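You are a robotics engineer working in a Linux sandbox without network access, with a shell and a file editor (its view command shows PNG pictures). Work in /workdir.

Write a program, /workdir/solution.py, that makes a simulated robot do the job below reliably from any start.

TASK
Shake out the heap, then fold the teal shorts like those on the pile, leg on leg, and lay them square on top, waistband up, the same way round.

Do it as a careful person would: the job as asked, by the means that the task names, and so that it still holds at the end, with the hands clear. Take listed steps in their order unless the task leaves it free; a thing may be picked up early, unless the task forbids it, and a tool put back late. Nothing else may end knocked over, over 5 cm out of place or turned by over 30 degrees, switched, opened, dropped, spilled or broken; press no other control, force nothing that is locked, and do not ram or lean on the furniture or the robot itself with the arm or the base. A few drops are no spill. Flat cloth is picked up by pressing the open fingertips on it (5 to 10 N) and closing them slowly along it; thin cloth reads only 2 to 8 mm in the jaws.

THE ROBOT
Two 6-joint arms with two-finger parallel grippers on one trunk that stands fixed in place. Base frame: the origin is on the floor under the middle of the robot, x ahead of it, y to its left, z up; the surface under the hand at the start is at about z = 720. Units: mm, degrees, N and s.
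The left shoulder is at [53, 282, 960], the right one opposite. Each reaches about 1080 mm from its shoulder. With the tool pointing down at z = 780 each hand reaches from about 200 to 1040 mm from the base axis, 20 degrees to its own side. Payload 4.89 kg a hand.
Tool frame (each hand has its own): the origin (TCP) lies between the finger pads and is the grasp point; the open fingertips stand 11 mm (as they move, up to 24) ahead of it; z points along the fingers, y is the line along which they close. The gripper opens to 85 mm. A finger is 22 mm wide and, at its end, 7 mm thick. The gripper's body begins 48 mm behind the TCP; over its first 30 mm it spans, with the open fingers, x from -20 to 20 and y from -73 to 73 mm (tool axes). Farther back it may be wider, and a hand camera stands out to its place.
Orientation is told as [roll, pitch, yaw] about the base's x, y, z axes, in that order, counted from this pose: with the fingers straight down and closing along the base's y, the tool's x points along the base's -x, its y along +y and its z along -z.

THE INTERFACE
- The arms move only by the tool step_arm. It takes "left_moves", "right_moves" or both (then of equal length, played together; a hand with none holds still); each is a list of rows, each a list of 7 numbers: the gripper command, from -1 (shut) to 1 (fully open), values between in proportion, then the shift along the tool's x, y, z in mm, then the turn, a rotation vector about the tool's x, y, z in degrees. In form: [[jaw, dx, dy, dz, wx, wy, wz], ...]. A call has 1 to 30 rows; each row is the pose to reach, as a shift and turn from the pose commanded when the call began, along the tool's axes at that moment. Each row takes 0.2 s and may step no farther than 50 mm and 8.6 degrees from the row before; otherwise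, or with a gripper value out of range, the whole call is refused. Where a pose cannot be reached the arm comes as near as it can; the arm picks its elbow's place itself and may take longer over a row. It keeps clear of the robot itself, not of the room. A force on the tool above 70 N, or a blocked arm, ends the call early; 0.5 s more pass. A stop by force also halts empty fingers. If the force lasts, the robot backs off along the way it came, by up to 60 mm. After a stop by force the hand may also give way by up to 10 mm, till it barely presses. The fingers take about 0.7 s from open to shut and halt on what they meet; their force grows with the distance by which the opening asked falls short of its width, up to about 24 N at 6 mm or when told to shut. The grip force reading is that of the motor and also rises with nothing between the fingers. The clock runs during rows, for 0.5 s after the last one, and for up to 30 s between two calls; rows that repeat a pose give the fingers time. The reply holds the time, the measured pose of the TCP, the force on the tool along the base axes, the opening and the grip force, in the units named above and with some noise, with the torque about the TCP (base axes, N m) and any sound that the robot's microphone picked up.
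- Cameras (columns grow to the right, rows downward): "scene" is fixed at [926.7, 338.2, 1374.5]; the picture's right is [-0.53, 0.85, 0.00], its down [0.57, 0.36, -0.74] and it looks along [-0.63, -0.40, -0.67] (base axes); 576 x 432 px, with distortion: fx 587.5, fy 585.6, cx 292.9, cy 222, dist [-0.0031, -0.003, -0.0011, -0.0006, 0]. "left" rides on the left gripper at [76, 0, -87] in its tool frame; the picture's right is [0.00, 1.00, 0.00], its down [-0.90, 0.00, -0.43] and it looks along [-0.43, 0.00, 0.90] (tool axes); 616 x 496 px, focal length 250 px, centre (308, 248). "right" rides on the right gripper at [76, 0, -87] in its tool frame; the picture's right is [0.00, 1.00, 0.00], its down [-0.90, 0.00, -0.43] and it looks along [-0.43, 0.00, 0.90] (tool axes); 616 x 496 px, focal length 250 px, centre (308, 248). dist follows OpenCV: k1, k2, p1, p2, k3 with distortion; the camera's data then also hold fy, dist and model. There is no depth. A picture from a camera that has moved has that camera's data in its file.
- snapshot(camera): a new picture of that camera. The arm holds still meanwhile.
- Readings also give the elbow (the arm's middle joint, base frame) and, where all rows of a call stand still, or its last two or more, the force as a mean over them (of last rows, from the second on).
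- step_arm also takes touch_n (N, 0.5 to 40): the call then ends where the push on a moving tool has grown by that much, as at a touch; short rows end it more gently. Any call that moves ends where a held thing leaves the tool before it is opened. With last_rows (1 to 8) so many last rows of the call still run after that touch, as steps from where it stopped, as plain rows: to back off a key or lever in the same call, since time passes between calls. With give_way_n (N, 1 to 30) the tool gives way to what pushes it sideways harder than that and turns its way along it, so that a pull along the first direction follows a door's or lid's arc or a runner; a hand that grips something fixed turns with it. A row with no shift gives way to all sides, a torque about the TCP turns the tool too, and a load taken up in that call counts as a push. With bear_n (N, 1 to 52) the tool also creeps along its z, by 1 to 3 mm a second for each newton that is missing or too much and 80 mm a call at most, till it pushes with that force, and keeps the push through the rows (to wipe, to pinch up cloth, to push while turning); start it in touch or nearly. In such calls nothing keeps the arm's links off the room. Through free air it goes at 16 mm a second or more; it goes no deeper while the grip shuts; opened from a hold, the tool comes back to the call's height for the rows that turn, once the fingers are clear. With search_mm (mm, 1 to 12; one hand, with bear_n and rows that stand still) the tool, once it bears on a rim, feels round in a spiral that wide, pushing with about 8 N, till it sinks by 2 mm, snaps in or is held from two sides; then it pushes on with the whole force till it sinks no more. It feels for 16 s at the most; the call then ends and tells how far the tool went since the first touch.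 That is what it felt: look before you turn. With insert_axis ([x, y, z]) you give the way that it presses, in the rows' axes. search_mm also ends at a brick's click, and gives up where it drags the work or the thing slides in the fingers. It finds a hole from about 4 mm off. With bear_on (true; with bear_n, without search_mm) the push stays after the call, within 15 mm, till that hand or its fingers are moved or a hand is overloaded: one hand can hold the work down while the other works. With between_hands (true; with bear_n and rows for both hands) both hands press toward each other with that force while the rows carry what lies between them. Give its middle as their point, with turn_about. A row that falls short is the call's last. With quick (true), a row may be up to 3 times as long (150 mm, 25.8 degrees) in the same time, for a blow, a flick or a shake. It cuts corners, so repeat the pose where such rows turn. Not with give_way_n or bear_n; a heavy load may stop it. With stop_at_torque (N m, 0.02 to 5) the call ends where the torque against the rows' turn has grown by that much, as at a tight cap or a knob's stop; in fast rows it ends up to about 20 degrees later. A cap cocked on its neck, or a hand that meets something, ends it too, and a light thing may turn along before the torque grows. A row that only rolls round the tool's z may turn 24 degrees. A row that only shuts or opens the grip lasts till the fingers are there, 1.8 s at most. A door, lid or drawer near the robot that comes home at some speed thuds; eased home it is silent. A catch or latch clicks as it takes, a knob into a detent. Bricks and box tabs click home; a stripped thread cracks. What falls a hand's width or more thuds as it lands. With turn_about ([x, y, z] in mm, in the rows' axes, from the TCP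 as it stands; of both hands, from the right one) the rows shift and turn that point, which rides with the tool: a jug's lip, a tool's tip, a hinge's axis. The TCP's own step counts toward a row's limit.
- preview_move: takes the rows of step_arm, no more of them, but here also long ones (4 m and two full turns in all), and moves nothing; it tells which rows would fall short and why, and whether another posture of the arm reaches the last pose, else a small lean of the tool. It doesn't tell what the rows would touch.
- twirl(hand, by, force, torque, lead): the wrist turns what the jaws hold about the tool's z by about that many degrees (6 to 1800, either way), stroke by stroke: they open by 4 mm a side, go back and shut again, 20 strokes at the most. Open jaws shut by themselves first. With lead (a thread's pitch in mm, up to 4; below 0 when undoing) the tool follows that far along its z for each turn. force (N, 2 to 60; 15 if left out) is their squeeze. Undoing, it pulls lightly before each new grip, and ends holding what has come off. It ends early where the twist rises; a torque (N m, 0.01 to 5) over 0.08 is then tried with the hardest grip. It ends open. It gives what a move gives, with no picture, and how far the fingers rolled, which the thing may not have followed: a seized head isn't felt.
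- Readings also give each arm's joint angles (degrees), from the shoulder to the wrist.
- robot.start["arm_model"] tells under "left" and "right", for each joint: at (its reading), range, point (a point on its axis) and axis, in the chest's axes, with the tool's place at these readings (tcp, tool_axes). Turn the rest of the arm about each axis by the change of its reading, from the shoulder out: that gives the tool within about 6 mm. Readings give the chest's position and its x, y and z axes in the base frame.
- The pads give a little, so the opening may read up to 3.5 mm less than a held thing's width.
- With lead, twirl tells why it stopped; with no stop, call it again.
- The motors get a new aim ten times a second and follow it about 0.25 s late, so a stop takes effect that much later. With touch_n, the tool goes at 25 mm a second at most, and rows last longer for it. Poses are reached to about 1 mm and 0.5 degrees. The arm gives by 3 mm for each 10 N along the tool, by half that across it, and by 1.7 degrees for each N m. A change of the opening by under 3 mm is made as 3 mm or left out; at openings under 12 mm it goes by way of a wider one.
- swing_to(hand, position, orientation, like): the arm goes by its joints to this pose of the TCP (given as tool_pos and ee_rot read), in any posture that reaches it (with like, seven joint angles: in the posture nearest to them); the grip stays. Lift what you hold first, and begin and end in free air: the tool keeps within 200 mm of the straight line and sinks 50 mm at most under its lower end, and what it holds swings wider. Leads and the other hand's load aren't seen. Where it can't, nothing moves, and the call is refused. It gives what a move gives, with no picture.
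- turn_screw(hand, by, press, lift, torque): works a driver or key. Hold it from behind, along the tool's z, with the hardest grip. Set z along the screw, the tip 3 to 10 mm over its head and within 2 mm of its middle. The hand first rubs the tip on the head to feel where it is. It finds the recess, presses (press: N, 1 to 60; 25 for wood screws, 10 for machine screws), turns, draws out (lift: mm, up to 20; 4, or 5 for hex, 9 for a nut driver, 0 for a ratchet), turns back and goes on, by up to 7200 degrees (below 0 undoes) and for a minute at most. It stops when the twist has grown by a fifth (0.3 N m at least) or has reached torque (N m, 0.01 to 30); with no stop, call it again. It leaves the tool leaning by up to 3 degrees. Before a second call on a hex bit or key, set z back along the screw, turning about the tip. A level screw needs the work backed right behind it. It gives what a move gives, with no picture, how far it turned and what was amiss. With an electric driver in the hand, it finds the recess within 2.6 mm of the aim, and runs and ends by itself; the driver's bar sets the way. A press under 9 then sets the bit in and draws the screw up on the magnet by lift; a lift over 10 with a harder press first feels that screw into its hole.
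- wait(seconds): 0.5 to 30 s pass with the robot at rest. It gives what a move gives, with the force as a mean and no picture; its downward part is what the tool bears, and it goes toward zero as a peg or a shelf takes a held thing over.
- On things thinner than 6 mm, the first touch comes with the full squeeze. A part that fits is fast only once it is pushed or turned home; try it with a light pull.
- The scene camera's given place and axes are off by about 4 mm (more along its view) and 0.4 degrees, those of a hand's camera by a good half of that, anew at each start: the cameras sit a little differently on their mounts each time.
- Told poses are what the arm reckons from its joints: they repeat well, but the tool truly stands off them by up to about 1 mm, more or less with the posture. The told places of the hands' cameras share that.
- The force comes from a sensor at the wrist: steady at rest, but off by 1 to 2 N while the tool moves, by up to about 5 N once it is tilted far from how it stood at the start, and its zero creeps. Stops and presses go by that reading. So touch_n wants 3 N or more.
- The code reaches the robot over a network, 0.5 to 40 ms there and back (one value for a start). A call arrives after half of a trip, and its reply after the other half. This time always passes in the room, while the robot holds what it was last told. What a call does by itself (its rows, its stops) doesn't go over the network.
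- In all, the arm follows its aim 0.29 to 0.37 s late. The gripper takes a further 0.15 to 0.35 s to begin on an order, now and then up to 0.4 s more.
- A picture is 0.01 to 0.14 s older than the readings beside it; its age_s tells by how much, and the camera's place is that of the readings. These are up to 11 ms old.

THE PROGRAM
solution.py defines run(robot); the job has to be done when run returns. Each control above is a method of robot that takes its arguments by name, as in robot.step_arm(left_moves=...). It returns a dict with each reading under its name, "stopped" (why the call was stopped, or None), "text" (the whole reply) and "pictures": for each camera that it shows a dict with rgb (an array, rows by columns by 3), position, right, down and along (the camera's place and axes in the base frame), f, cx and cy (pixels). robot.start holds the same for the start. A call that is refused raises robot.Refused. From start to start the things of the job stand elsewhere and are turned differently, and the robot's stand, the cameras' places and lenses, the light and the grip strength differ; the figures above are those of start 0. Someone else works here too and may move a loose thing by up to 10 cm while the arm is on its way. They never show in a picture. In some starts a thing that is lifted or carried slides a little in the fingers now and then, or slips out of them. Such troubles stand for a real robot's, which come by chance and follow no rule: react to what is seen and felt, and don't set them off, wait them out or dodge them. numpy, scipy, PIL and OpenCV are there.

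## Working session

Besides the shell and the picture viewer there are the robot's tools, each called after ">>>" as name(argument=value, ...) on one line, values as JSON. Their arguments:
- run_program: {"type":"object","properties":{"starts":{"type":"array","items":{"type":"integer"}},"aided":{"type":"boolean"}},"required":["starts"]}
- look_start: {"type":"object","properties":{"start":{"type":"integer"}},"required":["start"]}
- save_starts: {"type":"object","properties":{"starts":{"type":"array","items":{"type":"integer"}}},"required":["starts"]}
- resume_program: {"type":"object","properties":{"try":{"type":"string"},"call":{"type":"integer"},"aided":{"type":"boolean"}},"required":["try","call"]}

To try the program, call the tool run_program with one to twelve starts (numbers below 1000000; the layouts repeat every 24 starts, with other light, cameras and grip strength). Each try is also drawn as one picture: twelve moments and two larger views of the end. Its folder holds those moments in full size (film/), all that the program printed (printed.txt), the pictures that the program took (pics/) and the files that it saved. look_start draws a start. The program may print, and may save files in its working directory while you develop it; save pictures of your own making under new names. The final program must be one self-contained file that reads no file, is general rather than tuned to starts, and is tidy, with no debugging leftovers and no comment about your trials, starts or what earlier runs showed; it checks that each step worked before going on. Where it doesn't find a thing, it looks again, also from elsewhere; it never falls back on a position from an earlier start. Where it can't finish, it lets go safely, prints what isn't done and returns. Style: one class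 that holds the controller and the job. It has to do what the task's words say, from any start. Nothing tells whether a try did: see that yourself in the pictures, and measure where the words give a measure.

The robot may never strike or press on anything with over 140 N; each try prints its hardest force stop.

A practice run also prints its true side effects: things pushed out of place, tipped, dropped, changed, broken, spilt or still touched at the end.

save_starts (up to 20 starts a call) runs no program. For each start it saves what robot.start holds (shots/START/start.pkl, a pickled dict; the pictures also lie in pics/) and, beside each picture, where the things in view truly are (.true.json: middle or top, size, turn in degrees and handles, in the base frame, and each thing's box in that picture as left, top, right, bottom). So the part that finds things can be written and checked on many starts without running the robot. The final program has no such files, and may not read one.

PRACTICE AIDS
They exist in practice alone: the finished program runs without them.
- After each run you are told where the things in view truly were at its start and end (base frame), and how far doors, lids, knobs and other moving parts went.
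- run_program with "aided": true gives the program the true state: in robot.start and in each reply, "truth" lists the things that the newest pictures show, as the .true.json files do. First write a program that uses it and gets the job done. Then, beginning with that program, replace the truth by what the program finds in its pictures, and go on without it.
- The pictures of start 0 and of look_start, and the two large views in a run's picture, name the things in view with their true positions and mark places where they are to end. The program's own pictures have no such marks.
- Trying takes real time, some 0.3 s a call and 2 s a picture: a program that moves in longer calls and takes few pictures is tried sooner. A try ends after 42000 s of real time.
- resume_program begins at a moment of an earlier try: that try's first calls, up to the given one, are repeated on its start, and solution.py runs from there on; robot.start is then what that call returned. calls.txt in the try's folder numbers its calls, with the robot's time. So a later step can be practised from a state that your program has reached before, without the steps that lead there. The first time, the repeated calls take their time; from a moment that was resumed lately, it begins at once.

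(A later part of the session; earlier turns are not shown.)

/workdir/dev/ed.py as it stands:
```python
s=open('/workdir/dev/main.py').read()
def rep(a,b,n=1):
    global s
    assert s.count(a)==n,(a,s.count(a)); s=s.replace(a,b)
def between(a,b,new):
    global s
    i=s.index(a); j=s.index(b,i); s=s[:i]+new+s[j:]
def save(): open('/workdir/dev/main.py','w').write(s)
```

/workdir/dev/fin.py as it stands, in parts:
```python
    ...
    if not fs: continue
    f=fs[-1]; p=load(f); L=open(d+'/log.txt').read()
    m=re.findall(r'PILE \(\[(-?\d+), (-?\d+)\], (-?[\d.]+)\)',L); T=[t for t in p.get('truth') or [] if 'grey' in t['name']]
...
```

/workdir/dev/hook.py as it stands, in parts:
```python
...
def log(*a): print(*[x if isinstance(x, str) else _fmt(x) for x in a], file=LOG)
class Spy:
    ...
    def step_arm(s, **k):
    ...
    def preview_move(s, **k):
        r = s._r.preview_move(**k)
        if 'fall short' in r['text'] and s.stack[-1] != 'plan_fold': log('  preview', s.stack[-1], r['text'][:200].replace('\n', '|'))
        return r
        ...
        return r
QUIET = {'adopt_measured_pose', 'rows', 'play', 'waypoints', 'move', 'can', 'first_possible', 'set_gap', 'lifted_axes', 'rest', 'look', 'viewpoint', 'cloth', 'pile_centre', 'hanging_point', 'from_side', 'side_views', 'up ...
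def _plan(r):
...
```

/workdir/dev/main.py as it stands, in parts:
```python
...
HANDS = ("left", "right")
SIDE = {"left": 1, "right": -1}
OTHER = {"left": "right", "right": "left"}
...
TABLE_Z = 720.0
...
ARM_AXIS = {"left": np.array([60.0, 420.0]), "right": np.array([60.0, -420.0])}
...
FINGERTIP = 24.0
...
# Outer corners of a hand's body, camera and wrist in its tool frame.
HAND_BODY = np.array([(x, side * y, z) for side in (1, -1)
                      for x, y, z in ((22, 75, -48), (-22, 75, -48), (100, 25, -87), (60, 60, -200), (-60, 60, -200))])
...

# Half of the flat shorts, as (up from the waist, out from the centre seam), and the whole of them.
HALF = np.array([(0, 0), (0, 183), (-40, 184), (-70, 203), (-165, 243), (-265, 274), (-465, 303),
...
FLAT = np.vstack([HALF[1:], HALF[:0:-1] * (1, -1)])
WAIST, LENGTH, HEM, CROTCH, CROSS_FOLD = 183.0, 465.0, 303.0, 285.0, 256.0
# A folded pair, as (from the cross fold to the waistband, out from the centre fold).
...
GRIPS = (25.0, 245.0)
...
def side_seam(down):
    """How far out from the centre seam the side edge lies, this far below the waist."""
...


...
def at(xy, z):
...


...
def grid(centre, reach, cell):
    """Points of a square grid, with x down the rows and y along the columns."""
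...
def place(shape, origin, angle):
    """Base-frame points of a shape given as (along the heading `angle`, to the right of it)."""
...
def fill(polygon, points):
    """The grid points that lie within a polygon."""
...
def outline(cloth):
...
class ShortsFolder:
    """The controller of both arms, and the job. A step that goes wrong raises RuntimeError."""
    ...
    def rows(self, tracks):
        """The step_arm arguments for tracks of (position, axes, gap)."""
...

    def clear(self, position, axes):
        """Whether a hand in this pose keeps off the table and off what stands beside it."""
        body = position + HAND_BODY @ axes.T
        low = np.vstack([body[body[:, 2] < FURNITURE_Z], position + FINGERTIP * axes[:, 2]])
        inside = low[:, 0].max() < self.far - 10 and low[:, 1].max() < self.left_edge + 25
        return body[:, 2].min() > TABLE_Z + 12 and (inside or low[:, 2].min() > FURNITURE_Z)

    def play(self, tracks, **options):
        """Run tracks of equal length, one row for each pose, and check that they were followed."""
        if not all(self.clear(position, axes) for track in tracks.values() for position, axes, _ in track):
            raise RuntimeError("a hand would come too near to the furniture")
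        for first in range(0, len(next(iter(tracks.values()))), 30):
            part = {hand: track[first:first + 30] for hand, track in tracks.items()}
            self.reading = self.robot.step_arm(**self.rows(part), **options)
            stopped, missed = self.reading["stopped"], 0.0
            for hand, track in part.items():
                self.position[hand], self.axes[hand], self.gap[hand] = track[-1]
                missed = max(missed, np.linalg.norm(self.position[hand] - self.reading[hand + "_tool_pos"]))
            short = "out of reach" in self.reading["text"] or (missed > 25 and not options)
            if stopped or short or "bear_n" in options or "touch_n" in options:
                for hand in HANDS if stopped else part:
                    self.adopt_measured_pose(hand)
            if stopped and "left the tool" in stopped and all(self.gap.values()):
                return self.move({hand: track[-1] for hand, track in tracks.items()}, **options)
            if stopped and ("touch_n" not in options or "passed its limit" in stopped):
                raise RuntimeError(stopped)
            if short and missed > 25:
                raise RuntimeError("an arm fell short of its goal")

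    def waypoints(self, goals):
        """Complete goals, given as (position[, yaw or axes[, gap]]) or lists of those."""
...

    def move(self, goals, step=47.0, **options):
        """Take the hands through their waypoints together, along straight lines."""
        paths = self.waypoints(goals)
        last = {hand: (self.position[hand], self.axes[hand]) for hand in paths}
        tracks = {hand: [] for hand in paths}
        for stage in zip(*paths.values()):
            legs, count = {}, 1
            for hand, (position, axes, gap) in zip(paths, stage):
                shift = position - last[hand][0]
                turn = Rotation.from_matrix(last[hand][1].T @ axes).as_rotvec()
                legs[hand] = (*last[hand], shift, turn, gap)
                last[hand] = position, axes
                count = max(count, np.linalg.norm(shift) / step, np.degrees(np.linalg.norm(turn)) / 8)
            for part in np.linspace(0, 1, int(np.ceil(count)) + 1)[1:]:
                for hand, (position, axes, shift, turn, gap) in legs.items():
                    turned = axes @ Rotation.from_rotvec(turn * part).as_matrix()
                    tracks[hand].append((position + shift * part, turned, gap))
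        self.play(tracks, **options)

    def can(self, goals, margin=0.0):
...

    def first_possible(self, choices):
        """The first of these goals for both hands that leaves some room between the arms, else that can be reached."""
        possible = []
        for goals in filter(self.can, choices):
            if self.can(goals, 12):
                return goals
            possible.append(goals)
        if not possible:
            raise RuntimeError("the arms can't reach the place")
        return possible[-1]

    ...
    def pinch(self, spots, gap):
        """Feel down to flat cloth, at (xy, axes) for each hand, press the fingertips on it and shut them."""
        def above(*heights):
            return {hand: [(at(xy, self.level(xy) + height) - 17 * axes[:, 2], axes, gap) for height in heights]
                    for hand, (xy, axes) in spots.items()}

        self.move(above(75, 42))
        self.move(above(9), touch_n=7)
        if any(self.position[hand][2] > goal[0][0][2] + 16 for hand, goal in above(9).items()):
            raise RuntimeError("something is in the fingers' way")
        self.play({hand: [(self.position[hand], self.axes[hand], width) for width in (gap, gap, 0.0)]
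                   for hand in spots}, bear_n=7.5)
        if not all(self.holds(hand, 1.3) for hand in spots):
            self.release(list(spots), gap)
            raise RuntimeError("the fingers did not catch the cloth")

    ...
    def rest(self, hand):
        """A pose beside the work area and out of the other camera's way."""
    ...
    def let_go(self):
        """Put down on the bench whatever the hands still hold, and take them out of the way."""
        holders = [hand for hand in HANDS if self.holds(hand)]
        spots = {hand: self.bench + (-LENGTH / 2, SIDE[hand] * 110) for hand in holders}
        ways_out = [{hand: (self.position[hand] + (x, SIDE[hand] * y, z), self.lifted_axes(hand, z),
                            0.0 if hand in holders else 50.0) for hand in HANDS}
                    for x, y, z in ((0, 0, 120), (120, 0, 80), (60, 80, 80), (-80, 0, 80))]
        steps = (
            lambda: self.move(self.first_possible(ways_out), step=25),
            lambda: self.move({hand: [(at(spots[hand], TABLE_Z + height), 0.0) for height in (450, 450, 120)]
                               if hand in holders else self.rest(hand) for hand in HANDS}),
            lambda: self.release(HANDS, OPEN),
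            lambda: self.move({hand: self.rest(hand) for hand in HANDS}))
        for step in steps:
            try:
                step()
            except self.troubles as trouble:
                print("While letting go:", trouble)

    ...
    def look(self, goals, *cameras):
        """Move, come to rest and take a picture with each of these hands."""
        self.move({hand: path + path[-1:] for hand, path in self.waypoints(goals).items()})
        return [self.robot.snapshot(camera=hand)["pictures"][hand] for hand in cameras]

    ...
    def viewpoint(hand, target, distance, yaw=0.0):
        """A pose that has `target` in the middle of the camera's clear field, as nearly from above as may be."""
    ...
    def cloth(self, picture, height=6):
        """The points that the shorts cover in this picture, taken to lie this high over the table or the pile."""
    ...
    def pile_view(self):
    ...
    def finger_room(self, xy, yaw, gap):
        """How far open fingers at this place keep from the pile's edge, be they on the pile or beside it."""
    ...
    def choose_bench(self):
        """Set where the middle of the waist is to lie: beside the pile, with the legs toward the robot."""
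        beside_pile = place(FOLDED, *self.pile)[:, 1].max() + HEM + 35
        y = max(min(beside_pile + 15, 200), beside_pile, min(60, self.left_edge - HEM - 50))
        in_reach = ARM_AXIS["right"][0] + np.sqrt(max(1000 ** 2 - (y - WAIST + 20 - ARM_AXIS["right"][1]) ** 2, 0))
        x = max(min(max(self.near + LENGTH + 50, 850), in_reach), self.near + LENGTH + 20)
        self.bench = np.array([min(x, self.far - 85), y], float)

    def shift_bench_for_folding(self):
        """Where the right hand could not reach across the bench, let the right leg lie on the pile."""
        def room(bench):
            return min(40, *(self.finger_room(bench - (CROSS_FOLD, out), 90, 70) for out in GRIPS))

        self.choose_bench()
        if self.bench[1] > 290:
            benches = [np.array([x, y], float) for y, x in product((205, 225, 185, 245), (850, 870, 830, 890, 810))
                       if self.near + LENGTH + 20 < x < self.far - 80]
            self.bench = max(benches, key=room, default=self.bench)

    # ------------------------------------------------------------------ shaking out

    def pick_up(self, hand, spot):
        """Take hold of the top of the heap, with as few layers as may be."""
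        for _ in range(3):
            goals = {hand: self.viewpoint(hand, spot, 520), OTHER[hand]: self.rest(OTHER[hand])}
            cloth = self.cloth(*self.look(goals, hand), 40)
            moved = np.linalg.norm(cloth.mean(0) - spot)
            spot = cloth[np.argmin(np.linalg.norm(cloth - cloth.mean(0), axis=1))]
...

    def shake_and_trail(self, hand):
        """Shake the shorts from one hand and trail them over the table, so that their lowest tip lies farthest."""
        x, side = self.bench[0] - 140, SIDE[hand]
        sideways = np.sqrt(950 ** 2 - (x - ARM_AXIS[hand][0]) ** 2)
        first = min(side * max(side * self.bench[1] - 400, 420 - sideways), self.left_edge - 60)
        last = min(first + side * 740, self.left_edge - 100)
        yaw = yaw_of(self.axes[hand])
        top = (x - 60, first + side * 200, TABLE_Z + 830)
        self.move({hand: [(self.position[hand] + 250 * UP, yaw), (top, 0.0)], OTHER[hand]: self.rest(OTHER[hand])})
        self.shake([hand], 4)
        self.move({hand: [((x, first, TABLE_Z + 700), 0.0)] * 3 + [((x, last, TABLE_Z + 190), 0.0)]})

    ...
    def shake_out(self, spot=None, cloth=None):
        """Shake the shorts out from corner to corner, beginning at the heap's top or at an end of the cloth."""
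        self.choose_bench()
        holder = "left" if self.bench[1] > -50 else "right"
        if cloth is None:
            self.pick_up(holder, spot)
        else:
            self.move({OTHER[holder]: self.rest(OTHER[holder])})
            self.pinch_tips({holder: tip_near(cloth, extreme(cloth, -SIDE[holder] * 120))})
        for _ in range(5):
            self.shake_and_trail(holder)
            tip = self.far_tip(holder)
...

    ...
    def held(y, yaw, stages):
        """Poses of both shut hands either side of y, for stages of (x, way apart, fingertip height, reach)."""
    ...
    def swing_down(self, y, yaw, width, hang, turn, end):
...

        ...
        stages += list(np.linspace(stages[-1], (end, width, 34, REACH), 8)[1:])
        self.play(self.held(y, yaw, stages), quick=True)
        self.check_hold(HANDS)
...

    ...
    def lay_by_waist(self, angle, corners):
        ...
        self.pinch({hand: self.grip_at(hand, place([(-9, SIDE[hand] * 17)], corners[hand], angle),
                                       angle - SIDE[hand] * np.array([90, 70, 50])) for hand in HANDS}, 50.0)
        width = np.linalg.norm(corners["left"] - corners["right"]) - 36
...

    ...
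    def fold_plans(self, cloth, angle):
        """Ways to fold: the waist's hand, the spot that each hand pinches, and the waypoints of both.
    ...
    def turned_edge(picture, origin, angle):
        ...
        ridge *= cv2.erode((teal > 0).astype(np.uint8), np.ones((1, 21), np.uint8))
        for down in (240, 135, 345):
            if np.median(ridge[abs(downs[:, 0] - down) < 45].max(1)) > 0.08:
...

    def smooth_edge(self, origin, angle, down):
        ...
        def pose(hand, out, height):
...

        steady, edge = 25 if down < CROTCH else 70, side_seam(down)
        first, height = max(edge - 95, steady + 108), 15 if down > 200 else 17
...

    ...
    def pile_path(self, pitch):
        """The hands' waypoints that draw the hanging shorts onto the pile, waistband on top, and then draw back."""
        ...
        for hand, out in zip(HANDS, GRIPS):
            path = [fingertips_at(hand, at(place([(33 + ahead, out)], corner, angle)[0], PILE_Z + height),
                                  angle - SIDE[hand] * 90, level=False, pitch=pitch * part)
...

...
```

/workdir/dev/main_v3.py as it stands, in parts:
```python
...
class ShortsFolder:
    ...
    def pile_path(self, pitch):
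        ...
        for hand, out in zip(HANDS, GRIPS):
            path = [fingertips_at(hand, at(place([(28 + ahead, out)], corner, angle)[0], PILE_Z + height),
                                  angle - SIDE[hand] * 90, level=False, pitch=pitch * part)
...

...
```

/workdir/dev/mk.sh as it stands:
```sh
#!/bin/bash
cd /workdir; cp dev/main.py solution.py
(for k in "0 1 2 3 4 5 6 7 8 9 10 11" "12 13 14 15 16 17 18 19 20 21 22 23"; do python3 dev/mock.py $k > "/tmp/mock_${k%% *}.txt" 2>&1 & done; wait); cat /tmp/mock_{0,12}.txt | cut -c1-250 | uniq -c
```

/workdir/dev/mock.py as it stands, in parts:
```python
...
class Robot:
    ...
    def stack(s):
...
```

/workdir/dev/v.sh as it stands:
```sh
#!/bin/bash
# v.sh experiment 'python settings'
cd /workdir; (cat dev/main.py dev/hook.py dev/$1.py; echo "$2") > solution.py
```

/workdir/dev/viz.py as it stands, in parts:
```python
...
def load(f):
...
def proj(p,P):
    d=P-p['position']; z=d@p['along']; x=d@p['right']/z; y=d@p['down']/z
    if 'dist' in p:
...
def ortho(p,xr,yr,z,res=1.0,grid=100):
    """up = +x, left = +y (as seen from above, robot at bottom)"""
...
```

View /workdir/pics/m.png

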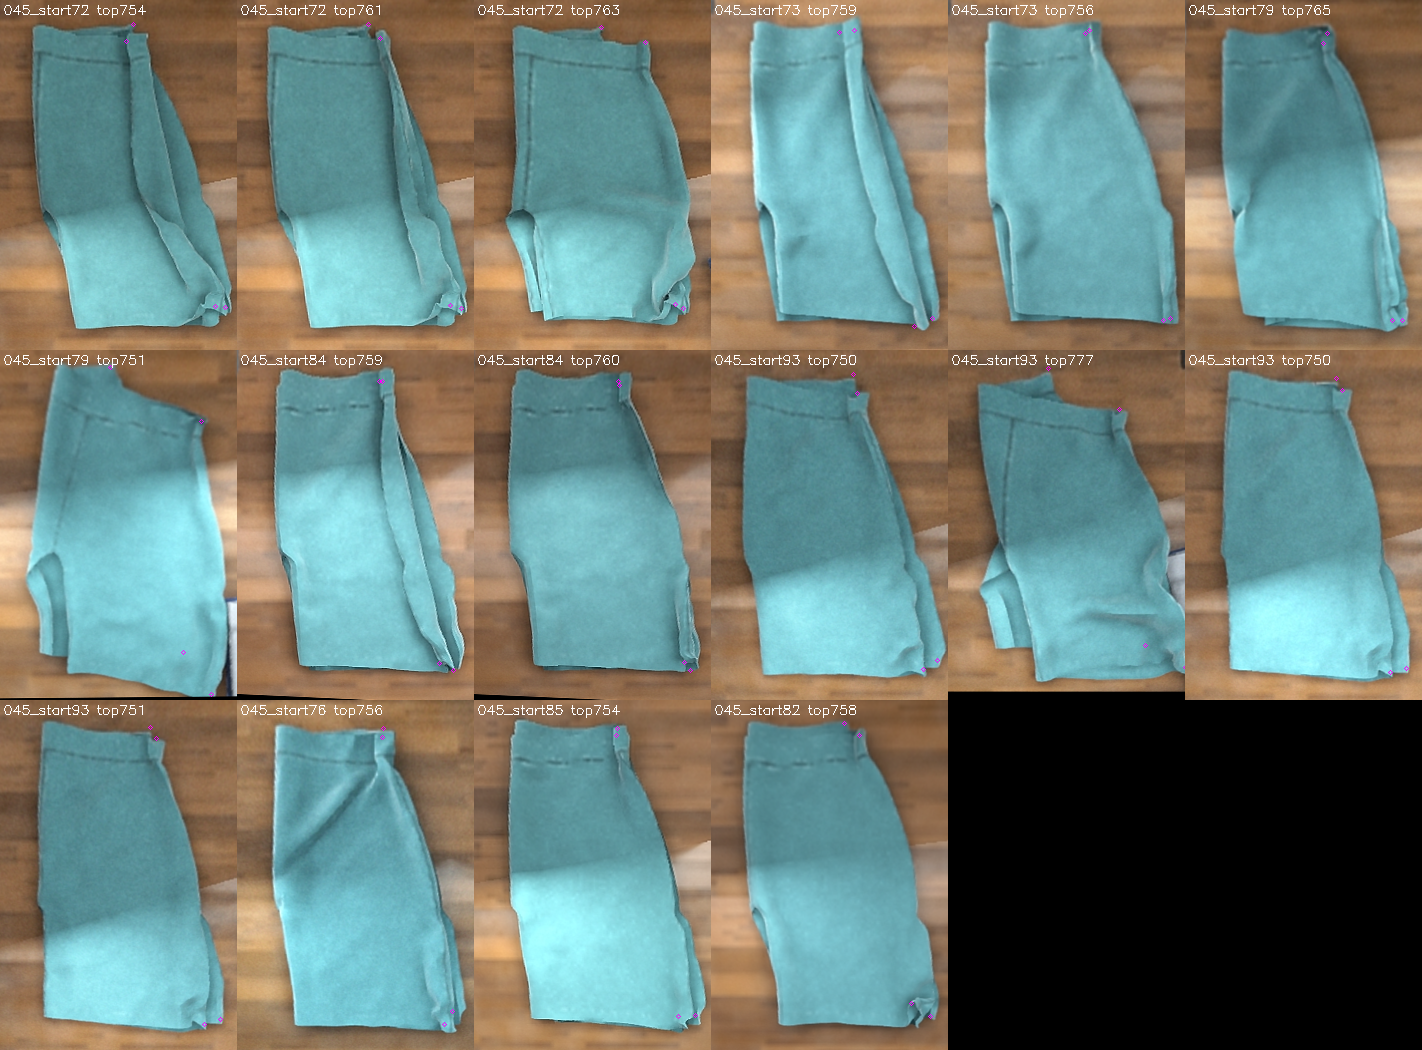

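```bash
cd /workdir && python3 - <<'EOF'
import sys,re; sys.path.insert(0,'dev')
from viz import *
import glob
ims=[];seen=set()
for d in sorted(glob.glob('runs/045_*')+glob.glob('runs/040_*')):
    no=int(d.split('start')[1])%24
    if no in seen: continue
    seen.add(no)
    st=eval(re.search(r'STATE (.*)',open(d+'/log.txt').read()).group(1)); far=st['far']
    row=[]
    for n in (2,4):
        p=load(glob.glob(d+f'/snap_{n:02d}*')[0]); y=p['position'][1]
        im=ortho(p,(far-100,far+140),(y-190,y+190),900,2.0,0)[:120,:190].copy(); cv2.line(im,(0,70),(190,70),(0,0,255),1); row.append(im)
    im=np.hstack(row); cv2.putText(im,f'{no} far{far:.0f}',(3,112),0,0.45,(255,255,0),1); ims.append(im)
while len(ims)%4: ims.append(np.zeros_like(ims[0]))
cv2.imwrite('pics/m.png',np.vstack([np.hstack(ims[i:i+4]) for i in range(0,len(ims),4)]))
EOF
```

```text
(no output)
```

View /workdir/pics/m.png

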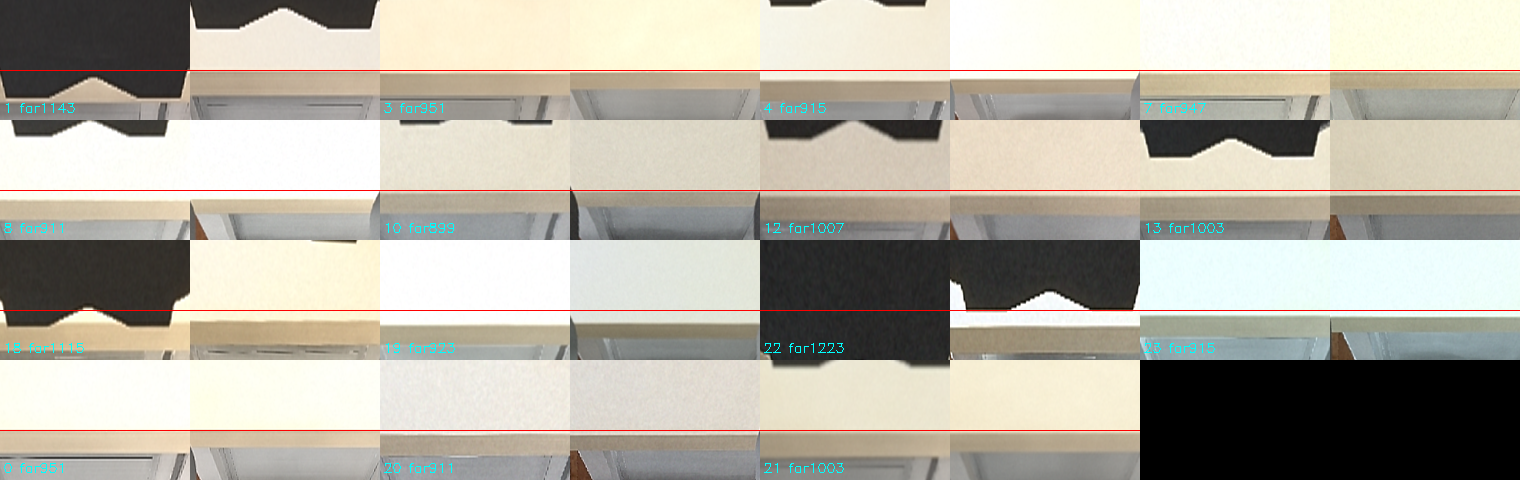

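```bash
cd /workdir && cat > /tmp/e2.py <<'EOF'
exec(open('/workdir/dev/ed.py').read())
between('HAND_BODY = ','# Half of the flat','''HAND_BODY = np.array([(x, side * y, z) for side in (1, -1) for x, y, z in (
    (22, 70, -48), (-22, 70, -48), (100, 25, -87), (60, 25, -120), (-60, 25, -120), (25, 60, -120), (-25, 60, -120),
    (60, 60, -200), (-60, 60, -200))])
# Furniture beside the table stands up to about this level, and may overhang its far edge.
FURNITURE_Z = TABLE_Z + 215.0
OVERHANG = 25.0

''')
between('    def clear(self','    def play(','''    def clear(self, position, axes, slack=0.0):
        """Whether a hand in this pose keeps off the table and off what stands beside it."""
        body = position + HAND_BODY @ axes.T
        low = np.vstack([body[body[:, 2] < FURNITURE_Z], position + FINGERTIP * axes[:, 2]])
        inside = (low[:, :2].max(0) < (self.far - OVERHANG + slack, self.left_edge + 25 + slack)).all()
        return body[:, 2].min() > TABLE_Z + 12 and (inside or low[:, 2].min() > FURNITURE_Z)

    def preview(self, tracks):
        return self.robot.preview_move(**self.rows(tracks))["text"]

''')
rep("self.clear(position, axes) for track in tracks.values() for position, axes, _ in track):\n            raise","self.clear(position, axes, 8) for track in tracks.values() for position, axes, _ in track):\n            raise")
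rep('''            self.reading = self.robot.step_arm(**self.rows(part), **options)
''','''            if "bear_n" not in options and "meet the other arm" in self.preview(part):
                raise RuntimeError("the arms are in each other's way")
            self.reading = self.robot.step_arm(**self.rows(part), **options)
''')
rep('''    def move(self, goals, step=47.0, **options):
        """Take the hands through their waypoints together, along straight lines."""
''','''    def tracks(self, goals, step=47.0, twist=8.0):
        """Poses, at most `step` and `twist` apart, that take the hands together through their waypoints."""
''')
rep("np.degrees(np.linalg.norm(turn)) / 8)","np.degrees(np.linalg.norm(turn)) / twist)")
between('        self.play(tracks, **options)\n','    def first_possible','''        return tracks

    def move(self, goals, step=47.0, **options):
        self.play(self.tracks(goals, step), **options)

    def can(self, goals, margin=0.0):
        """Whether the arms would get through these waypoints, clear of the room and, by a margin, of each other."""
        tracks = self.tracks(goals)
        if not all(self.clear(position, axes) for track in tracks.values() for position, axes, _ in track):
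            return False
        if margin:
            ways = np.array([right[0] - left[0] for left, right in zip(tracks["left"], tracks["right"])])
            shifts = margin * ways / np.linalg.norm(ways, axis=1, keepdims=True)
            tracks = {hand: [(position + SIDE[hand] * shift, *rest) for (position, *rest), shift in zip(track, shifts)]
                      for hand, track in tracks.items()}
        stride = (len(next(iter(tracks.values()))) + 29) // 30
        return not any("fall short" in self.preview({hand: track[first::stride] for hand, track in tracks.items()})
                       for first in range(stride))

    def travel(self, goals):
        """Move the hands together or, where they would be in each other's way, one after the other."""
        if len(goals) == 1 or self.can(goals):
            return self.move(goals)
        for hand in sorted(goals, key=lambda hand: not self.can({hand: goals[hand]})):
            self.move({hand: goals[hand]})

''')
rep("        self.move({hand: path + path[-1:] for hand, path in self.waypoints(goals).items()})","        self.travel({hand: path + path[-1:] for hand, path in self.waypoints(goals).items()})")
rep("            lambda: self.move({hand: [(at(spots[hand], TABLE_Z + height), 0.0) for height in (450, 450, 120)]\n                               if hand","            lambda: self.travel({hand: [(at(spots[hand], TABLE_Z + height), 0.0) for height in (450, 450, 120)]\n                                 if hand")
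rep("            lambda: self.move({hand: self.rest(hand) for hand in HANDS}))","            lambda: self.travel({hand: self.rest(hand) for hand in HANDS}))")
rep('''        self.move(above(75, 42))
''','''        near_furniture = any(xy[0] > self.far - 130 for xy, _ in spots.values())
        self.move(above(160) if near_furniture else above(75, 42))
''')
rep("        self.play(self.held(y, yaw, stages), quick=True)","        self.play(self.tracks(self.held(y, yaw, stages), 145, 25), quick=True)")
# bench
between('        in_reach = ARM_AXIS','    # ------------------------------------------------------------------ shaking out','''        in_reach = ARM_AXIS["right"][0] + np.sqrt(max(1000 ** 2 - (y - WAIST + 20 - ARM_AXIS["right"][1]) ** 2, 0))
        x = max(min(850, in_reach), self.near + LENGTH + 20)
        self.bench = np.array([min(x, self.far - 95), y], float)

    def shift_bench_for_folding(self):
        """Where the right hand could not reach across the bench, let the right leg lie well on the pile."""
        def room(bench):
            return min(35, *(self.finger_room(bench + (15 - CROSS_FOLD, -out), 90, 70) for out in GRIPS))

        self.choose_bench()
        if self.bench[1] > 240:
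            y = min(self.bench[1] - 140, 200)
            benches = [np.array([x, y - shift], float) for shift, x in product((0, 25, 50), (850, 825, 875, 800))
                       if self.near + LENGTH + 20 <= x <= max(self.far - 95, 800)]
            self.bench = max(benches, key=room, default=self.bench)

''')
rep('''    def shake_and_trail(self, hand):''','''    def shake_and_trail(self, hand, shift):''')
rep("x, side = self.bench[0] - 140, SIDE[hand]","x, side = min(self.bench[0] - 140, self.far - 280) + shift, SIDE[hand]")
rep('''        if cloth is None:
            self.pick_up(holder, spot)
''','''        if cloth is None:
            if holder == "left" and spot[1] < self.bench[1] - 380:
                self.pick_up("right", spot)
                self.let_go()
                spot = self.bench - (LENGTH / 2, 110)
            self.pick_up(holder, spot)
''')
rep('''        for _ in range(5):
            self.shake_and_trail(holder)''','''        for shift in (0, 0, -60, 0, 40):
            self.shake_and_trail(holder, shift)''')
rep("np.array([90, 70, 50])","np.array([90, 70, 50, 30])")
rep("for down in (240, 135, 345):","for down in (240, 135):")
rep("steady, edge = 25 if down < CROTCH else 70, side_seam(down)","steady, edge = 25, side_seam(down)")
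rep("465.0, 303.0, 285.0, 256.0","465.0, 303.0, 285.0, 259.0")
rep("place([(33 + ahead, out)]","place([(28 + ahead, out)]")
save()
h=open('/workdir/dev/hook.py').read()
h=h.replace("'finger_room'","'finger_room', 'tracks', 'preview', 'travel'")
h=h.replace("s.stack[-1] != 'plan_fold': log(","s.stack[-1] != 'plan_fold' and not getattr(s, 'quiet', 0): log(")
open('/workdir/dev/hook.py','w').write(h)
EOF
python3 /tmp/e2.py && dev/mk.sh | grep -v Done; cat dev/x5.py
```

```text
      1 0 done 131 66 [850. 135.]
      1 1 done 134 66 [850. 110.]
      1 2 done 133 66 [850. 145.]
      1 3 done 130 66 [875. 179.]
      1 4 done 134 66 [820.  78.]
      1 5 done 132 66 [816. 110.]
      1 6 done 132 66 [850. 175.]
      1 7 done 132 66 [850.  79.]
      1 8 done 132 66 [820. 102.]
      1 9 done 132 66 [850. 106.]
      1 10 done 130 66 [825. 122.]
      1 11 done 132 66 [850. 150.]
      1 12 done 134 66 [ 850. -114.] ('reach', 'right', ['carry', 'fold_leg_on_leg'], [400.0, -316.0, 859.0], [147.0, 99.0])
      1 13 done 132 66 [850.  60.]
      1 14 done 132 66 [850. 197.]
      1 15 done 132 66 [850. 114.]
      1 16 done 133 66 [850. 151.]
      1 17 done 133 66 [850. 138.]
      1 18 done 130 66 [825. 200.]
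      1 19 done 132 66 [808. 202.]
      1 20 done 133 66 [812. 203.]
      1 21 done 132 66 [850. 229.]
      1 22 done 132 66 [914. 143.]
      1 23 done 132 66 [840. 200.]
ST = {55: {'near': 160.0, 'far': 947.0, 'left_edge': 480.8, 'pile': ([232.9, -286.5], 1.0), 'bench': [850.0, 74.2]}}
def tr(r):
    T = [x for x in r.get('truth') or [] if x['name'].startswith('teal')]
    return (np.array(T[0]['own_corners']).astype(int).tolist(), np.array(T[0].get('top_middle', T[0]['centre'])).astype(int).tolist()) if T else None
def dyn(job):
    restore(job, ST[NO]); R = job.robot._r
    log(str([x for x in R.start['truth'] if x['name'].startswith('teal')]))
    job.move(job.held([(700, 565, 600)]))
    for k in range(3): r = R.snapshot(camera='scene'); log(r.get('t', 0.), str(tr(r))); time.sleep(0.2)
    job.move(job.held([(550, 565, 600)]), step=151, quick=True); log('moved', job.reading['t'], str(tr(job.reading)))
    for k in range(12): r = R.snapshot(camera='scene'); log(str(r.get('t')), str(tr(r))); time.sleep(0.1)
def rows_at(job, stages, width, yaw):
    return {hand: [(*fingertips_at(hand, at((x, job.bench[1] + SIDE[hand] * width / 2), TABLE_Z + h), -SIDE[hand] * yaw, int(lean), level=False), 0.0) for x, h, lean in stages] for hand in HANDS}
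def fling(job, end, s, width, yaw, hang, out=70, back=70, drop=90, clear=55, run=450, wait=4, lean=30):
    rev = end + s * run; hover = rev - s * 3 * out
    job.move({h: [p[:2] for p in path] for h, path in rows_at(job, [(hover, hang + clear + 20, lean)] * wait, width, yaw).items()})
    st = [(hover + s * out * k, hang + clear + 20 * (3 - k) / 3, lean) for k in (1, 2, 3)]
    st += [(rev - s * back * k, hang + clear - drop * k, lean) for k in (1, 2)]
    x, h, _ = st[-1]; n = 7
    st += [(x + (end - x) * k / n, h + (22 - h) * min(1, k / n * 1.05), lean * (1 - k / n) if s > 0 else lean * (1 - k / n / 2)) for k in range(1, n + 1)]
    t0 = job.robot.t; job.play(rows_at(job, st, width, yaw), quick=True); log('fling', len(st) * 0.2 + 0.5, job.robot.t - t0)
    job.check_hold(HANDS); job.release(HANDS)
def b_job(job):
    restore(job, ST[NO]); log('VARIANT', repr(V))
    fling(job, 340, 1, 565, 0, 420, **V)
    job.find_waist(job.cloth(job.look_at_bench()))
def prev(job):
    job.near, job.far, job.left_edge = 160, 1300, 1000; job.pile = (np.array([300., -900]), 0)
    for b in [(850, -121), (850, 60), (826, 104), (876, 110), (944, 143), (820, 200), (850, 229), (850, 273), (850, 319), (814, 425)]:
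        b = job.bench = np.array(b, float)
        job.move({'left': job.viewpoint('left', b - (LENGTH / 2 + 50, 0), 640), 'right': job.rest('right')})
        P = grid(b - (230, 0), 400, 2); out = []
        r = np.linalg.norm(b + (-465, 303) - ARM_AXIS['right'])
        for pull in ((0,) if b[1] < 200 else (0, 60, 100, 140, 200)):
            S = FLAT.copy(); k = S[:, 1] < -100; f = -S[k, 0] / 465
            S[k, 1] += pull * f; S[k, 0] -= pull * 0.42
            cloth = P[fill(place(S, b, 0), P)]
            res = []
            for margin in (12, 0):
                for plan in job.fold_plans(cloth, 0.):
                    if job.can(plan[2], margin): res.append(f'm{margin} {plan[0]} {_plan(plan)}'); break
                if res: break
            out.append(f'{pull}: ' + (res[0] if res else 'none'))
        log(b, f'r{r:.0f}', ' | '.join(out))
        W = job.held(b[1], 90, [(b[0] - 170, 330, 200, REACH), (b[0] - 250, 330, 620, BRISK), (b[0] - 250, 330, 475, BRISK), (b[0] - 390, 330, 521, BRISK), (b[0] - 460, 330, 515, BRISK), (b[0] - 390, 330, 425, BRISK), (b[0] - 320, 330, 335, BRISK), (b[0] - 160, 330, 180, 755), (b[0] - 5, 330, 34, REACH)])
        log('   W', job.can(W), job.can(W, 12), job.can(W, 25))
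def go_job(job):
    restore(job, ST[NO]); job.steps = list(V['steps'])
    for _ in range(V['n']):
        name, *a = job.choose_step(); job.steps.append(name); getattr(job, name)(*a)
        if name == 'lay_on_pile': job.measure_result(); return
    job.choose_step()
```

```bash
cd /workdir && cat > dev/x6.py <<'EOF'
def prev(job):
    job.near, job.far, job.left_edge = 160, 1300, 1000; job.pile = (np.array([300., -900]), 0); job.robot.quiet = 1
    for b in [(867, -121), (867, 60), (835, 104), (867, 110), (915, 140), (945, 140), (820, 200), (867, 200), (867, 235), (820, 235), (890, 179), (817, 120), (817, 160)]:
        b = job.bench = np.array(b, float)
        job.move({'left': job.viewpoint('left', b - (LENGTH / 2 + 50, 0), 640), 'right': job.viewpoint('right', b + (-400, -500), 500)})
        P = grid(b - (230, 0), 400, 2); out = []
        S = FLAT.copy(); S[:, 1] *= np.where(S[:, 0] < -100, 0.96, 1); cloth = P[fill(place(S, b, 0), P)]
        for margin in (12, 0):
            for k, plan in enumerate(job.fold_plans(cloth, 0.)):
                if job.can(plan[2], margin): out.append(f'm{margin} #{k} {plan[0]} {_plan(plan)}'); break
            if out: break
        log(b, ' | '.join(out))
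EOF
dev/v.sh x6 "dev_job=prev"
```

```text
(no output)
```

>>> run_program(starts=[22], aided=true)

```text
start 22: the program ran to its end; ended at 23 s after 52 calls; force stops 0; side effects: none; picture: runs/046_start22/film.png
truly, at the start (base frame, mm): teal shorts middle [784.0, 21.0, 752.0], its own corners (two of the hem, then the upper outer ends) [[802.0, 67.0, 721.0], [691.0, 77.0, 721.0], [655.0, -32.0, 725.0], [786.0, -79.0, 723.0]], the middle of its top edge [702.0, 10.0, 721.0], 18% lying open; folded grey shorts middle [660.0, -373.0, 744.0], turned -87.0 degrees; folded blue shorts middle [650.0, -377.0, 728.0], turned -88.0 degrees
truly, at the end (base frame, mm): teal shorts middle [784.0, 21.0, 752.0], its own corners (two of the hem, then the upper outer ends) [[802.0, 67.0, 721.0], [691.0, 77.0, 721.0], [655.0, -32.0, 725.0], [786.0, -79.0, 723.0]], the middle of its top edge [702.0, 10.0, 721.0], 18% lying open; folded grey shorts middle [660.0, -373.0, 744.0], turned -87.0 degrees
```

```bash
cd /workdir; cat runs/046_start22/log.txt | cut -c1-200
```

```text
[867, -121] m12 #0 left lean0 yaw-0 lead0
[867, 60] m12 #0 left lean0 yaw-0 lead0
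[835, 104] m12 #0 left lean0 yaw-0 lead0
[867, 110] m12 #0 left lean0 yaw-0 lead0
[915, 140] m12 #0 left lean30 yaw0 lead0
[945, 140] m12 #0 left lean15 yaw30 lead0
[820, 200] m12 #0 left lean21 yaw30 lead0
[867, 200] m12 #0 left lean24 yaw30 lead0
[867, 235] m12 #0 left lean28 yaw55 lead0
[820, 235] m12 #0 left lean25 yaw55 lead0
[890, 179] m12 #0 left lean21 yaw30 lead0
[817, 120] m12 #0 left lean0 yaw-0 lead0
[817, 160] m12 #0 left lean21 yaw0 lead0
```

```bash
cd /workdir && sed -n 56,66p runs/045_start94/log.txt | cut -c1-250; cat >> dev/x6.py <<'EOF'
def air(job):
    job.near, job.far, job.left_edge = 413, 1207, 528; job.pile = (np.array([511.9, -227.6]), 3.0); job.bench = np.array([928., 142])
    p = pickle.load(open('/workdir/runs/045_start94/snap_13__left.pkl', 'rb')); cloth = job.cloth(p); angle = 0.77
    job.move({'left': job.viewpoint('left', job.bench - (LENGTH / 2 + 50, 0), 640), 'right': job.pile_view()})
    R = job.robot._r
    for k, plan in enumerate(job.fold_plans(cloth, angle)):
        log(k, plan[0], plan[1], _plan(plan), job.can(plan[2], 0), job.can(plan[2], 12), job.can(plan[2], 25))
        if k > 5: break
    far, spots, paths = next(job.fold_plans(cloth, angle)); near = OTHER[far]
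    job.move({hand: path[:2] for hand, path in paths.items()})
    job.move({near: paths[near][3][:2]}); job.move({far: paths[far][4][:2]})
    log(str(job.reading['left_joint angles']), str(job.reading['right_joint angles']))
    T = job.tracks({hand: [pose[:2] for pose in path[5:]] for hand, path in paths.items()})
    log(job.preview(T))
    r = R.step_arm(**job.rows({h: t[:9] for h, t in T.items()})); log(r['text'][:900])
EOF
python3 - <<'EOF'
import pickle,numpy as np,sys,base64,zlib
sys.path.insert(0,'/workdir/dev'); import main as M
j=M.ShortsFolder.__new__(M.ShortsFolder); j.near,j.far,j.left_edge=413,1207,528; j.pile=(np.array([511.9,-227.6]),3.0); j.bench=np.array([928.,142])
c=j.cloth(pickle.load(open('/workdir/runs/045_start94/snap_13__left.pkl','rb'))); o=M.outline(c)[::2].astype(int).tolist()
s=open('/workdir/dev/x6.py').read().replace("p = pickle.load(open('/workdir/runs/045_start94/snap_13__left.pkl', 'rb')); cloth = job.cloth(p);","cloth = np.array(%s, float);"%str(o).replace(' ',''))
open('/workdir/dev/x6.py','w').write(s)
EOF
dev/v.sh x6 "dev_job=air"
```

```text
  fit FLAT ([943, 135], 0.77, 14)
189.3-189.3 plan_fold (<(56138, 2)>, 0.77) -> (left, {left:[920, 318], right:[496, 413]}, lean24 yaw1 lead0)
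  !! fold_leg_on_leg stopped in row 1 (right hand): the force on the tool changed by as much as was asked; the commanded pose now lies on the row's line, as far along as the tool got
  bear r [491, 413, 748] F[2, -2, 8] w2.0
  bear l [913, 318, 749] F[-2, -1, 8] w4.0
  !! fold_leg_on_leg None right hand out of reach, approached as far as the arm can: row 5 (row 5: the arm would meet the other arm; short by 14.0 mm and 2.0 degrees)
189.3-209.7 fold_leg_on_leg RAISED an arm fell short of its goal
  preview let_go right hand would fall short: row 1 (row 1: the arm would meet the other arm; short by 104.0 mm and 0.0 degrees; no clear posture reaches the last pose from here; it does with the tool turned by [20.0,
  preview let_go left hand would fall short: row 1 (row 1: the arm would meet the other arm; short by 135.0 mm and 0.0 degrees; no clear posture reaches the last pose from here)
  preview let_go left hand would fall short: row 1 (row 1: the arm would meet the other arm; short by 108.0 mm and 0.0 degrees; no clear posture reaches the last pose from here)|right hand would fall short: row 1 (row
  preview let_go right hand would fall short: row 1 (row 1: the arm would meet the other arm; short by 12.0 mm and 0.0 degrees; no clear posture reaches the last pose from here; it does with the tool turned by [20.0, 
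```

>>> run_program(starts=[22], aided=true)

```text
start 22: the program ran to its end; ended at 16 s after 46 calls; force stops 0; side effects: none; picture: runs/047_start22/film.png
truly, at the start (base frame, mm): teal shorts middle [784.0, 21.0, 752.0], its own corners (two of the hem, then the upper outer ends) [[802.0, 67.0, 721.0], [691.0, 77.0, 721.0], [655.0, -32.0, 725.0], [786.0, -79.0, 723.0]], the middle of its top edge [702.0, 10.0, 721.0], 18% lying open; folded grey shorts middle [660.0, -373.0, 744.0], turned -87.0 degrees; folded blue shorts middle [650.0, -377.0, 728.0], turned -88.0 degrees
truly, at the end (base frame, mm): teal shorts middle [784.0, 21.0, 752.0], its own corners (two of the hem, then the upper outer ends) [[802.0, 67.0, 721.0], [691.0, 77.0, 721.0], [655.0, -32.0, 725.0], [786.0, -79.0, 723.0]], the middle of its top edge [702.0, 10.0, 721.0], 18% lying open
```

```bash
cd /workdir && cat runs/047_start22/log.txt | cut -c1-400
```

```text
0 left {left:[920, 319], right:[496, 413]} lean24 yaw1 lead0 False True True
1 left {left:[920, 319], right:[496, 413]} lean24 yaw1 lead0 True True True
2 left {left:[920, 319], right:[490, 410]} lean15 yaw31 lead0 True True True
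3 left {left:[920, 319], right:[485, 407]} lean25 yaw56 lead0 True True True
4 left {left:[920, 319], right:[496, 413]} lean24 yaw1 lead0 False False False
5 left {left:[920, 319], right:[496, 413]} lean24 yaw1 lead135 False False False
6 left {left:[920, 319], right:[496, 413]} lean24 yaw1 lead135 False True True
[-2.5, 56.7, 0.0, 73.5, 154.2, 89.0, -1.6] [59.8, 75.2, 0.0, 31.0, 119.0, 110.2, 56.8]
left hand would fall short: row 9, 10 (row 9: the arm would meet the other arm; short by 28.0 mm and 1.0 degrees; no clear posture reaches the last pose from here)
right hand would fall short: row 5, 6, 7, 8, 9 (row 5: the arm would meet the other arm; short by 16.0 mm and 2.0 degrees; another posture of the arm reaches the last pose)
t: 15.5
left_tool_pos: [911.6, 281.2, 818.3]
left_ee_rot: [-4.3, -23.8, 1.6]
left_ft_force: [0.7, -0.4, 0.0]
left_ft_torque: [0.01, 0.11, 0.03]
left_width: 46.2
left_finger_force: 0.0
left_joint angles: [-0.8, 52.4, 0.0, 71.9, 148.1, 86.0, 0.7]
left_elbow: [397.1, 418.0, 1220.0]
right_tool_pos: [493.1, 355.9, 843.3]
right_ee_rot: [14.5, -8.3, -0.4]
right_ft_force: [0.2, 0.4, 0.5]
right_ft_torque: [-0.08, 0.02, 0.0]
right_width: 46.2
right_finger_force: 0.1
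right_joint angles: [51.5, 55.7, 0.0, 57.3, 129.4, 87.4, 51.1]
right_elbow: [273.1, -141.1, 1200.1]
right hand out of reach, approached as far as the arm can: row 5 (row 5: the arm would meet the other arm; short by 16.0 mm and 2.0 degrees)
left joints allow a turn about the tool's z of: [170.0, -170.0]
right joints allow a turn about the tool's z of: [120.0, -220.0]
chest position: [-0.1, -0.0, 960.1]
chest axes: [[1.0, 0.0, 0.0], [0.
```

```bash
cd /workdir && cat > /tmp/e3.py <<'EOF'
exec(open('/workdir/dev/ed.py').read())
between('        if margin:\n            ways','    def travel','''        stride = (len(next(iter(tracks.values()))) + 29) // 30
        parts = [{hand: track[first::stride] for hand, track in tracks.items()} for first in range(stride)]
        if any("fall short" in self.preview(part) for part in parts):
            return False
        shifts = margin * np.array([(0, -1, 0), (1, 0, 0), (-1, 0, 0), (0, 0, 1), (0, 0, -1)]) if margin else []
        shifted = ({hand: [(position + SIDE[hand] * shift, *rest) for position, *rest in track]
                    for hand, track in part.items()} for shift in shifts for part in parts)
        return not any("meet the other arm" in self.preview(part) for part in shifted)

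''')
rep("if self.can(goals, 12):","if self.can(goals, 8):")
rep("for margin in (12, 0):","for margin in (8, 0):")
save()
EOF
python3 /tmp/e3.py; sed -i 's/for margin in (12, 0)/for margin in (8, 0)/' dev/x6.py; cat >> dev/x6.py <<'EOF'
PILES = {0: [417.0, -249.0, -74.0], 1: [599.0, -413.0, -98.0], 3: [409.0, -184.0, -85.0], 4: [309.0, -432.0, -89.0], 5: [339.0, -402.0, -93.0], 7: [373.0, -434.0, -88.0], 9: [417.0, -421.0, -101.0], 10: [366.0, -259.0, -76.0], 12: [463.0, -694.0, -75.0], 13: [468.0, -489.0, -100.0], 18: [554.0, -70.0, -92.0], 20: [338.0, -301.0, -96.0], 22: [660.0, -373.0, -87.0], 19: [300, -270, -85]}
def prev2(job):
    prev(job)
    for no, (px, py, yaw) in PILES.items():
        job.pile = (np.array([px, py]) - place([(132, 146)], 0, yaw + 90)[0], yaw + 90); out = []
        job.move({h: p[0] for h, p in job.pile_path(0).items()})
        for pitch in (0, 15, 25, 35, 45, 55):
            P = job.pile_path(pitch); a = job.can(P); b = a and job.can(P, 8); out.append(f'{pitch}:{int(a)}{int(b)}')
            if b: break
        log(no, *out)
EOF
dev/v.sh x6 "dev_job=prev2"
```

```text
(no output)
```

>>> run_program(starts=[22], aided=true)

```text
start 22: the program ran to its end; ended at 67 s after 328 calls; force stops 0; side effects: none; picture: runs/048_start22/film.png
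truly, at the start (base frame, mm): teal shorts middle [784.0, 21.0, 752.0], its own corners (two of the hem, then the upper outer ends) [[802.0, 67.0, 721.0], [691.0, 77.0, 721.0], [655.0, -32.0, 725.0], [786.0, -79.0, 723.0]], the middle of its top edge [702.0, 10.0, 721.0], 18% lying open; folded grey shorts middle [660.0, -373.0, 744.0], turned -87.0 degrees; folded blue shorts middle [650.0, -377.0, 728.0], turned -88.0 degrees
truly, at the end (base frame, mm): teal shorts middle [784.0, 21.0, 752.0], its own corners (two of the hem, then the upper outer ends) [[802.0, 67.0, 721.0], [691.0, 77.0, 721.0], [655.0, -32.0, 725.0], [786.0, -79.0, 723.0]], the middle of its top edge [702.0, 10.0, 721.0], 18% lying open; folded grey shorts middle [660.0, -373.0, 744.0], turned -87.0 degrees; folded blue shorts middle [650.0, -377.0, 728.0], turned -88.0 degrees
```

```bash
cd /workdir; cat runs/048_start22/log.txt | cut -c1-300
```

```text
[867, -121] m8 #0 left lean0 yaw-0 lead0
[867, 60] m8 #0 left lean0 yaw-0 lead0
[835, 104] m8 #0 left lean0 yaw-0 lead0
[867, 110] m8 #0 left lean0 yaw-0 lead0
[915, 140] m8 #1 left lean30 yaw0 lead0
[945, 140] m8 #1 left lean25 yaw55 lead0
[820, 200] m8 #0 left lean21 yaw30 lead0
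[867, 200] m8 #0 left lean24 yaw30 lead0
[867, 235] m8 #0 left lean28 yaw55 lead0
[820, 235] m8 #0 left lean25 yaw55 lead0
[890, 179] m8 #0 left lean21 yaw30 lead0
[817, 120] m8 #0 left lean0 yaw-0 lead0
[817, 160] m8 #0 left lean21 yaw0 lead0
0 0:11
1 0:11
3 0:11
4 0:00 15:00 25:00 35:00 45:00 55:00
5 0:00 15:00 25:00 35:11
7 0:10 15:00 25:11
9 0:11
10 0:11
12 0:00 15:10 25:11
13 0:11
18 0:11
20 0:11
22 0:11
19 0:00 15:00 25:11
```

```bash
cd /workdir && grep -n "preview\|lay_on_pile" runs/045_start76/log.txt | cut -c1-300; cat >> dev/x6.py <<'EOF'
def prev3(job):
    job.near, job.far, job.left_edge = 160, 1300, 1000; job.robot.quiet = 1; job.bench = np.array([820., 78])
    job.move({'left': ((600, 100, 1100), 0.), 'right': ((600, -150, 1100), 0.)})
    for no in (4,):
        px, py, yaw = PILES[no]
        job.pile = (np.array([px, py]) - place([(132, 146)], 0, yaw + 90)[0], yaw + 90); out = []; log(job.pile)
        job.move({h: p[0] for h, p in job.pile_path(0).items()})
        for pitch in (15, 25, 35, 45, 55):
            P = job.pile_path(pitch); T = job.tracks(P)
            log(pitch, len(T['left']), [len(job.tracks({h: p[:k] for h, p in P.items()})['left']) for k in range(1, 7)], [job.clear(p, a) for t in T.values() for p, a, _ in t].count(False), job.preview(T).replace('\n', ' | '))
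EOF
dev/v.sh x6 "dev_job=prev3"
```

```text
51:  preview lay_on_pile left hand would fall short: row 3 (row 3: the arm would meet the other arm; short by 46.0 mm and 0.0 degrees; no clear posture reaches the last pose from here)|right hand would fall short: row 3 (row 
52:  preview lay_on_pile left hand would fall short: row 4 (row 4: the arm would meet the other arm; short by 59.0 mm and 0.0 degrees; another posture of the arm reaches the last pose)|right hand would fall short: row 4 (row 
53:  preview lay_on_pile left hand would fall short: row 4, 5 (row 4: the arm would meet the other arm; short by 35.0 mm and 0.0 degrees; another posture of the arm reaches the last pose)|right hand would fall short: row 4, 5
54:  preview lay_on_pile left hand would fall short: row 5 (row 5: the arm would meet the other arm; short by 34.0 mm and 0.0 degrees; another posture of the arm reaches the last pose)
55:155.9-185.6 lay_on_pile ([835, 72], -1.50) -> None
```

>>> run_program(starts=[22], aided=true)

```text
start 22: the program ran to its end; ended at 5 s after 9 calls; force stops 0; side effects: none; picture: runs/049_start22/film.png
truly, at the start (base frame, mm): teal shorts middle [784.0, 21.0, 752.0], its own corners (two of the hem, then the upper outer ends) [[802.0, 67.0, 721.0], [691.0, 77.0, 721.0], [655.0, -32.0, 725.0], [786.0, -79.0, 723.0]], the middle of its top edge [702.0, 10.0, 721.0], 18% lying open; folded grey shorts middle [660.0, -373.0, 744.0], turned -87.0 degrees; folded blue shorts middle [650.0, -377.0, 728.0], turned -88.0 degrees
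truly, at the end (base frame, mm): teal shorts middle [784.0, 21.0, 752.0], its own corners (two of the hem, then the upper outer ends) [[802.0, 67.0, 721.0], [691.0, 77.0, 721.0], [655.0, -32.0, 725.0], [786.0, -79.0, 723.0]], the middle of its top edge [702.0, 10.0, 721.0], 18% lying open; folded grey shorts middle [660.0, -373.0, 744.0], turned -87.0 degrees; folded blue shorts middle [650.0, -377.0, 728.0], turned -88.0 degrees
```

```bash
cd /workdir && cat runs/049_start22/log.txt | cut -c1-600
```

```text
([174, -288], 1.00)
15 16 (1, 5, 9, 11, 13, 16) 0 left hand would fall short: row 9 (row 9: the arm would meet the other arm; short by 29.0 mm and 2.0 degrees; another posture of the arm reaches the last pose) | right hand would fall short: row 9 (row 9: the arm would meet the other arm; short by 29.0 mm and 2.0 degrees; another posture of the arm reaches the last pose)
25 16 (1, 5, 9, 11, 13, 16) 0 left hand would fall short: row 10, 11 (row 10: the arm would meet the other arm; short by 27.0 mm and 0.0 degrees; another posture of the arm reaches the last pose) | right hand would fall short: row 10, 11 (row 10: the arm would meet the other arm; short by 23.0 mm and 0.0 degrees; another posture of the arm reaches the last pose)
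35 17 (1, 5, 9, 11, 13, 17) 0 left hand would fall short: row 11 (row 11: the arm would meet the other arm; short by 13.0 mm and 0.0 degrees; another posture of the arm reaches the last pose) | right hand would fall short: row 11 (row 11: the arm would meet the other arm; short by 13.0 mm and 0.0 degrees; another posture of the arm reaches the last pose)
45 17 (1, 5, 9, 11, 13, 17) 0 left hand would fall short: row 13 (row 13: the arm would meet the other arm; short by 22.0 mm and 0.0 degrees; another posture of the arm reaches the last pose)
55 18 (1, 5, 10, 12, 14, 18) 0 left hand would fall short: row 18 (row 18: joint 3 at its end (1 is at the shoulder); short by 13.0 mm and 0.0 degrees; another posture of the arm reaches the last pose)
```

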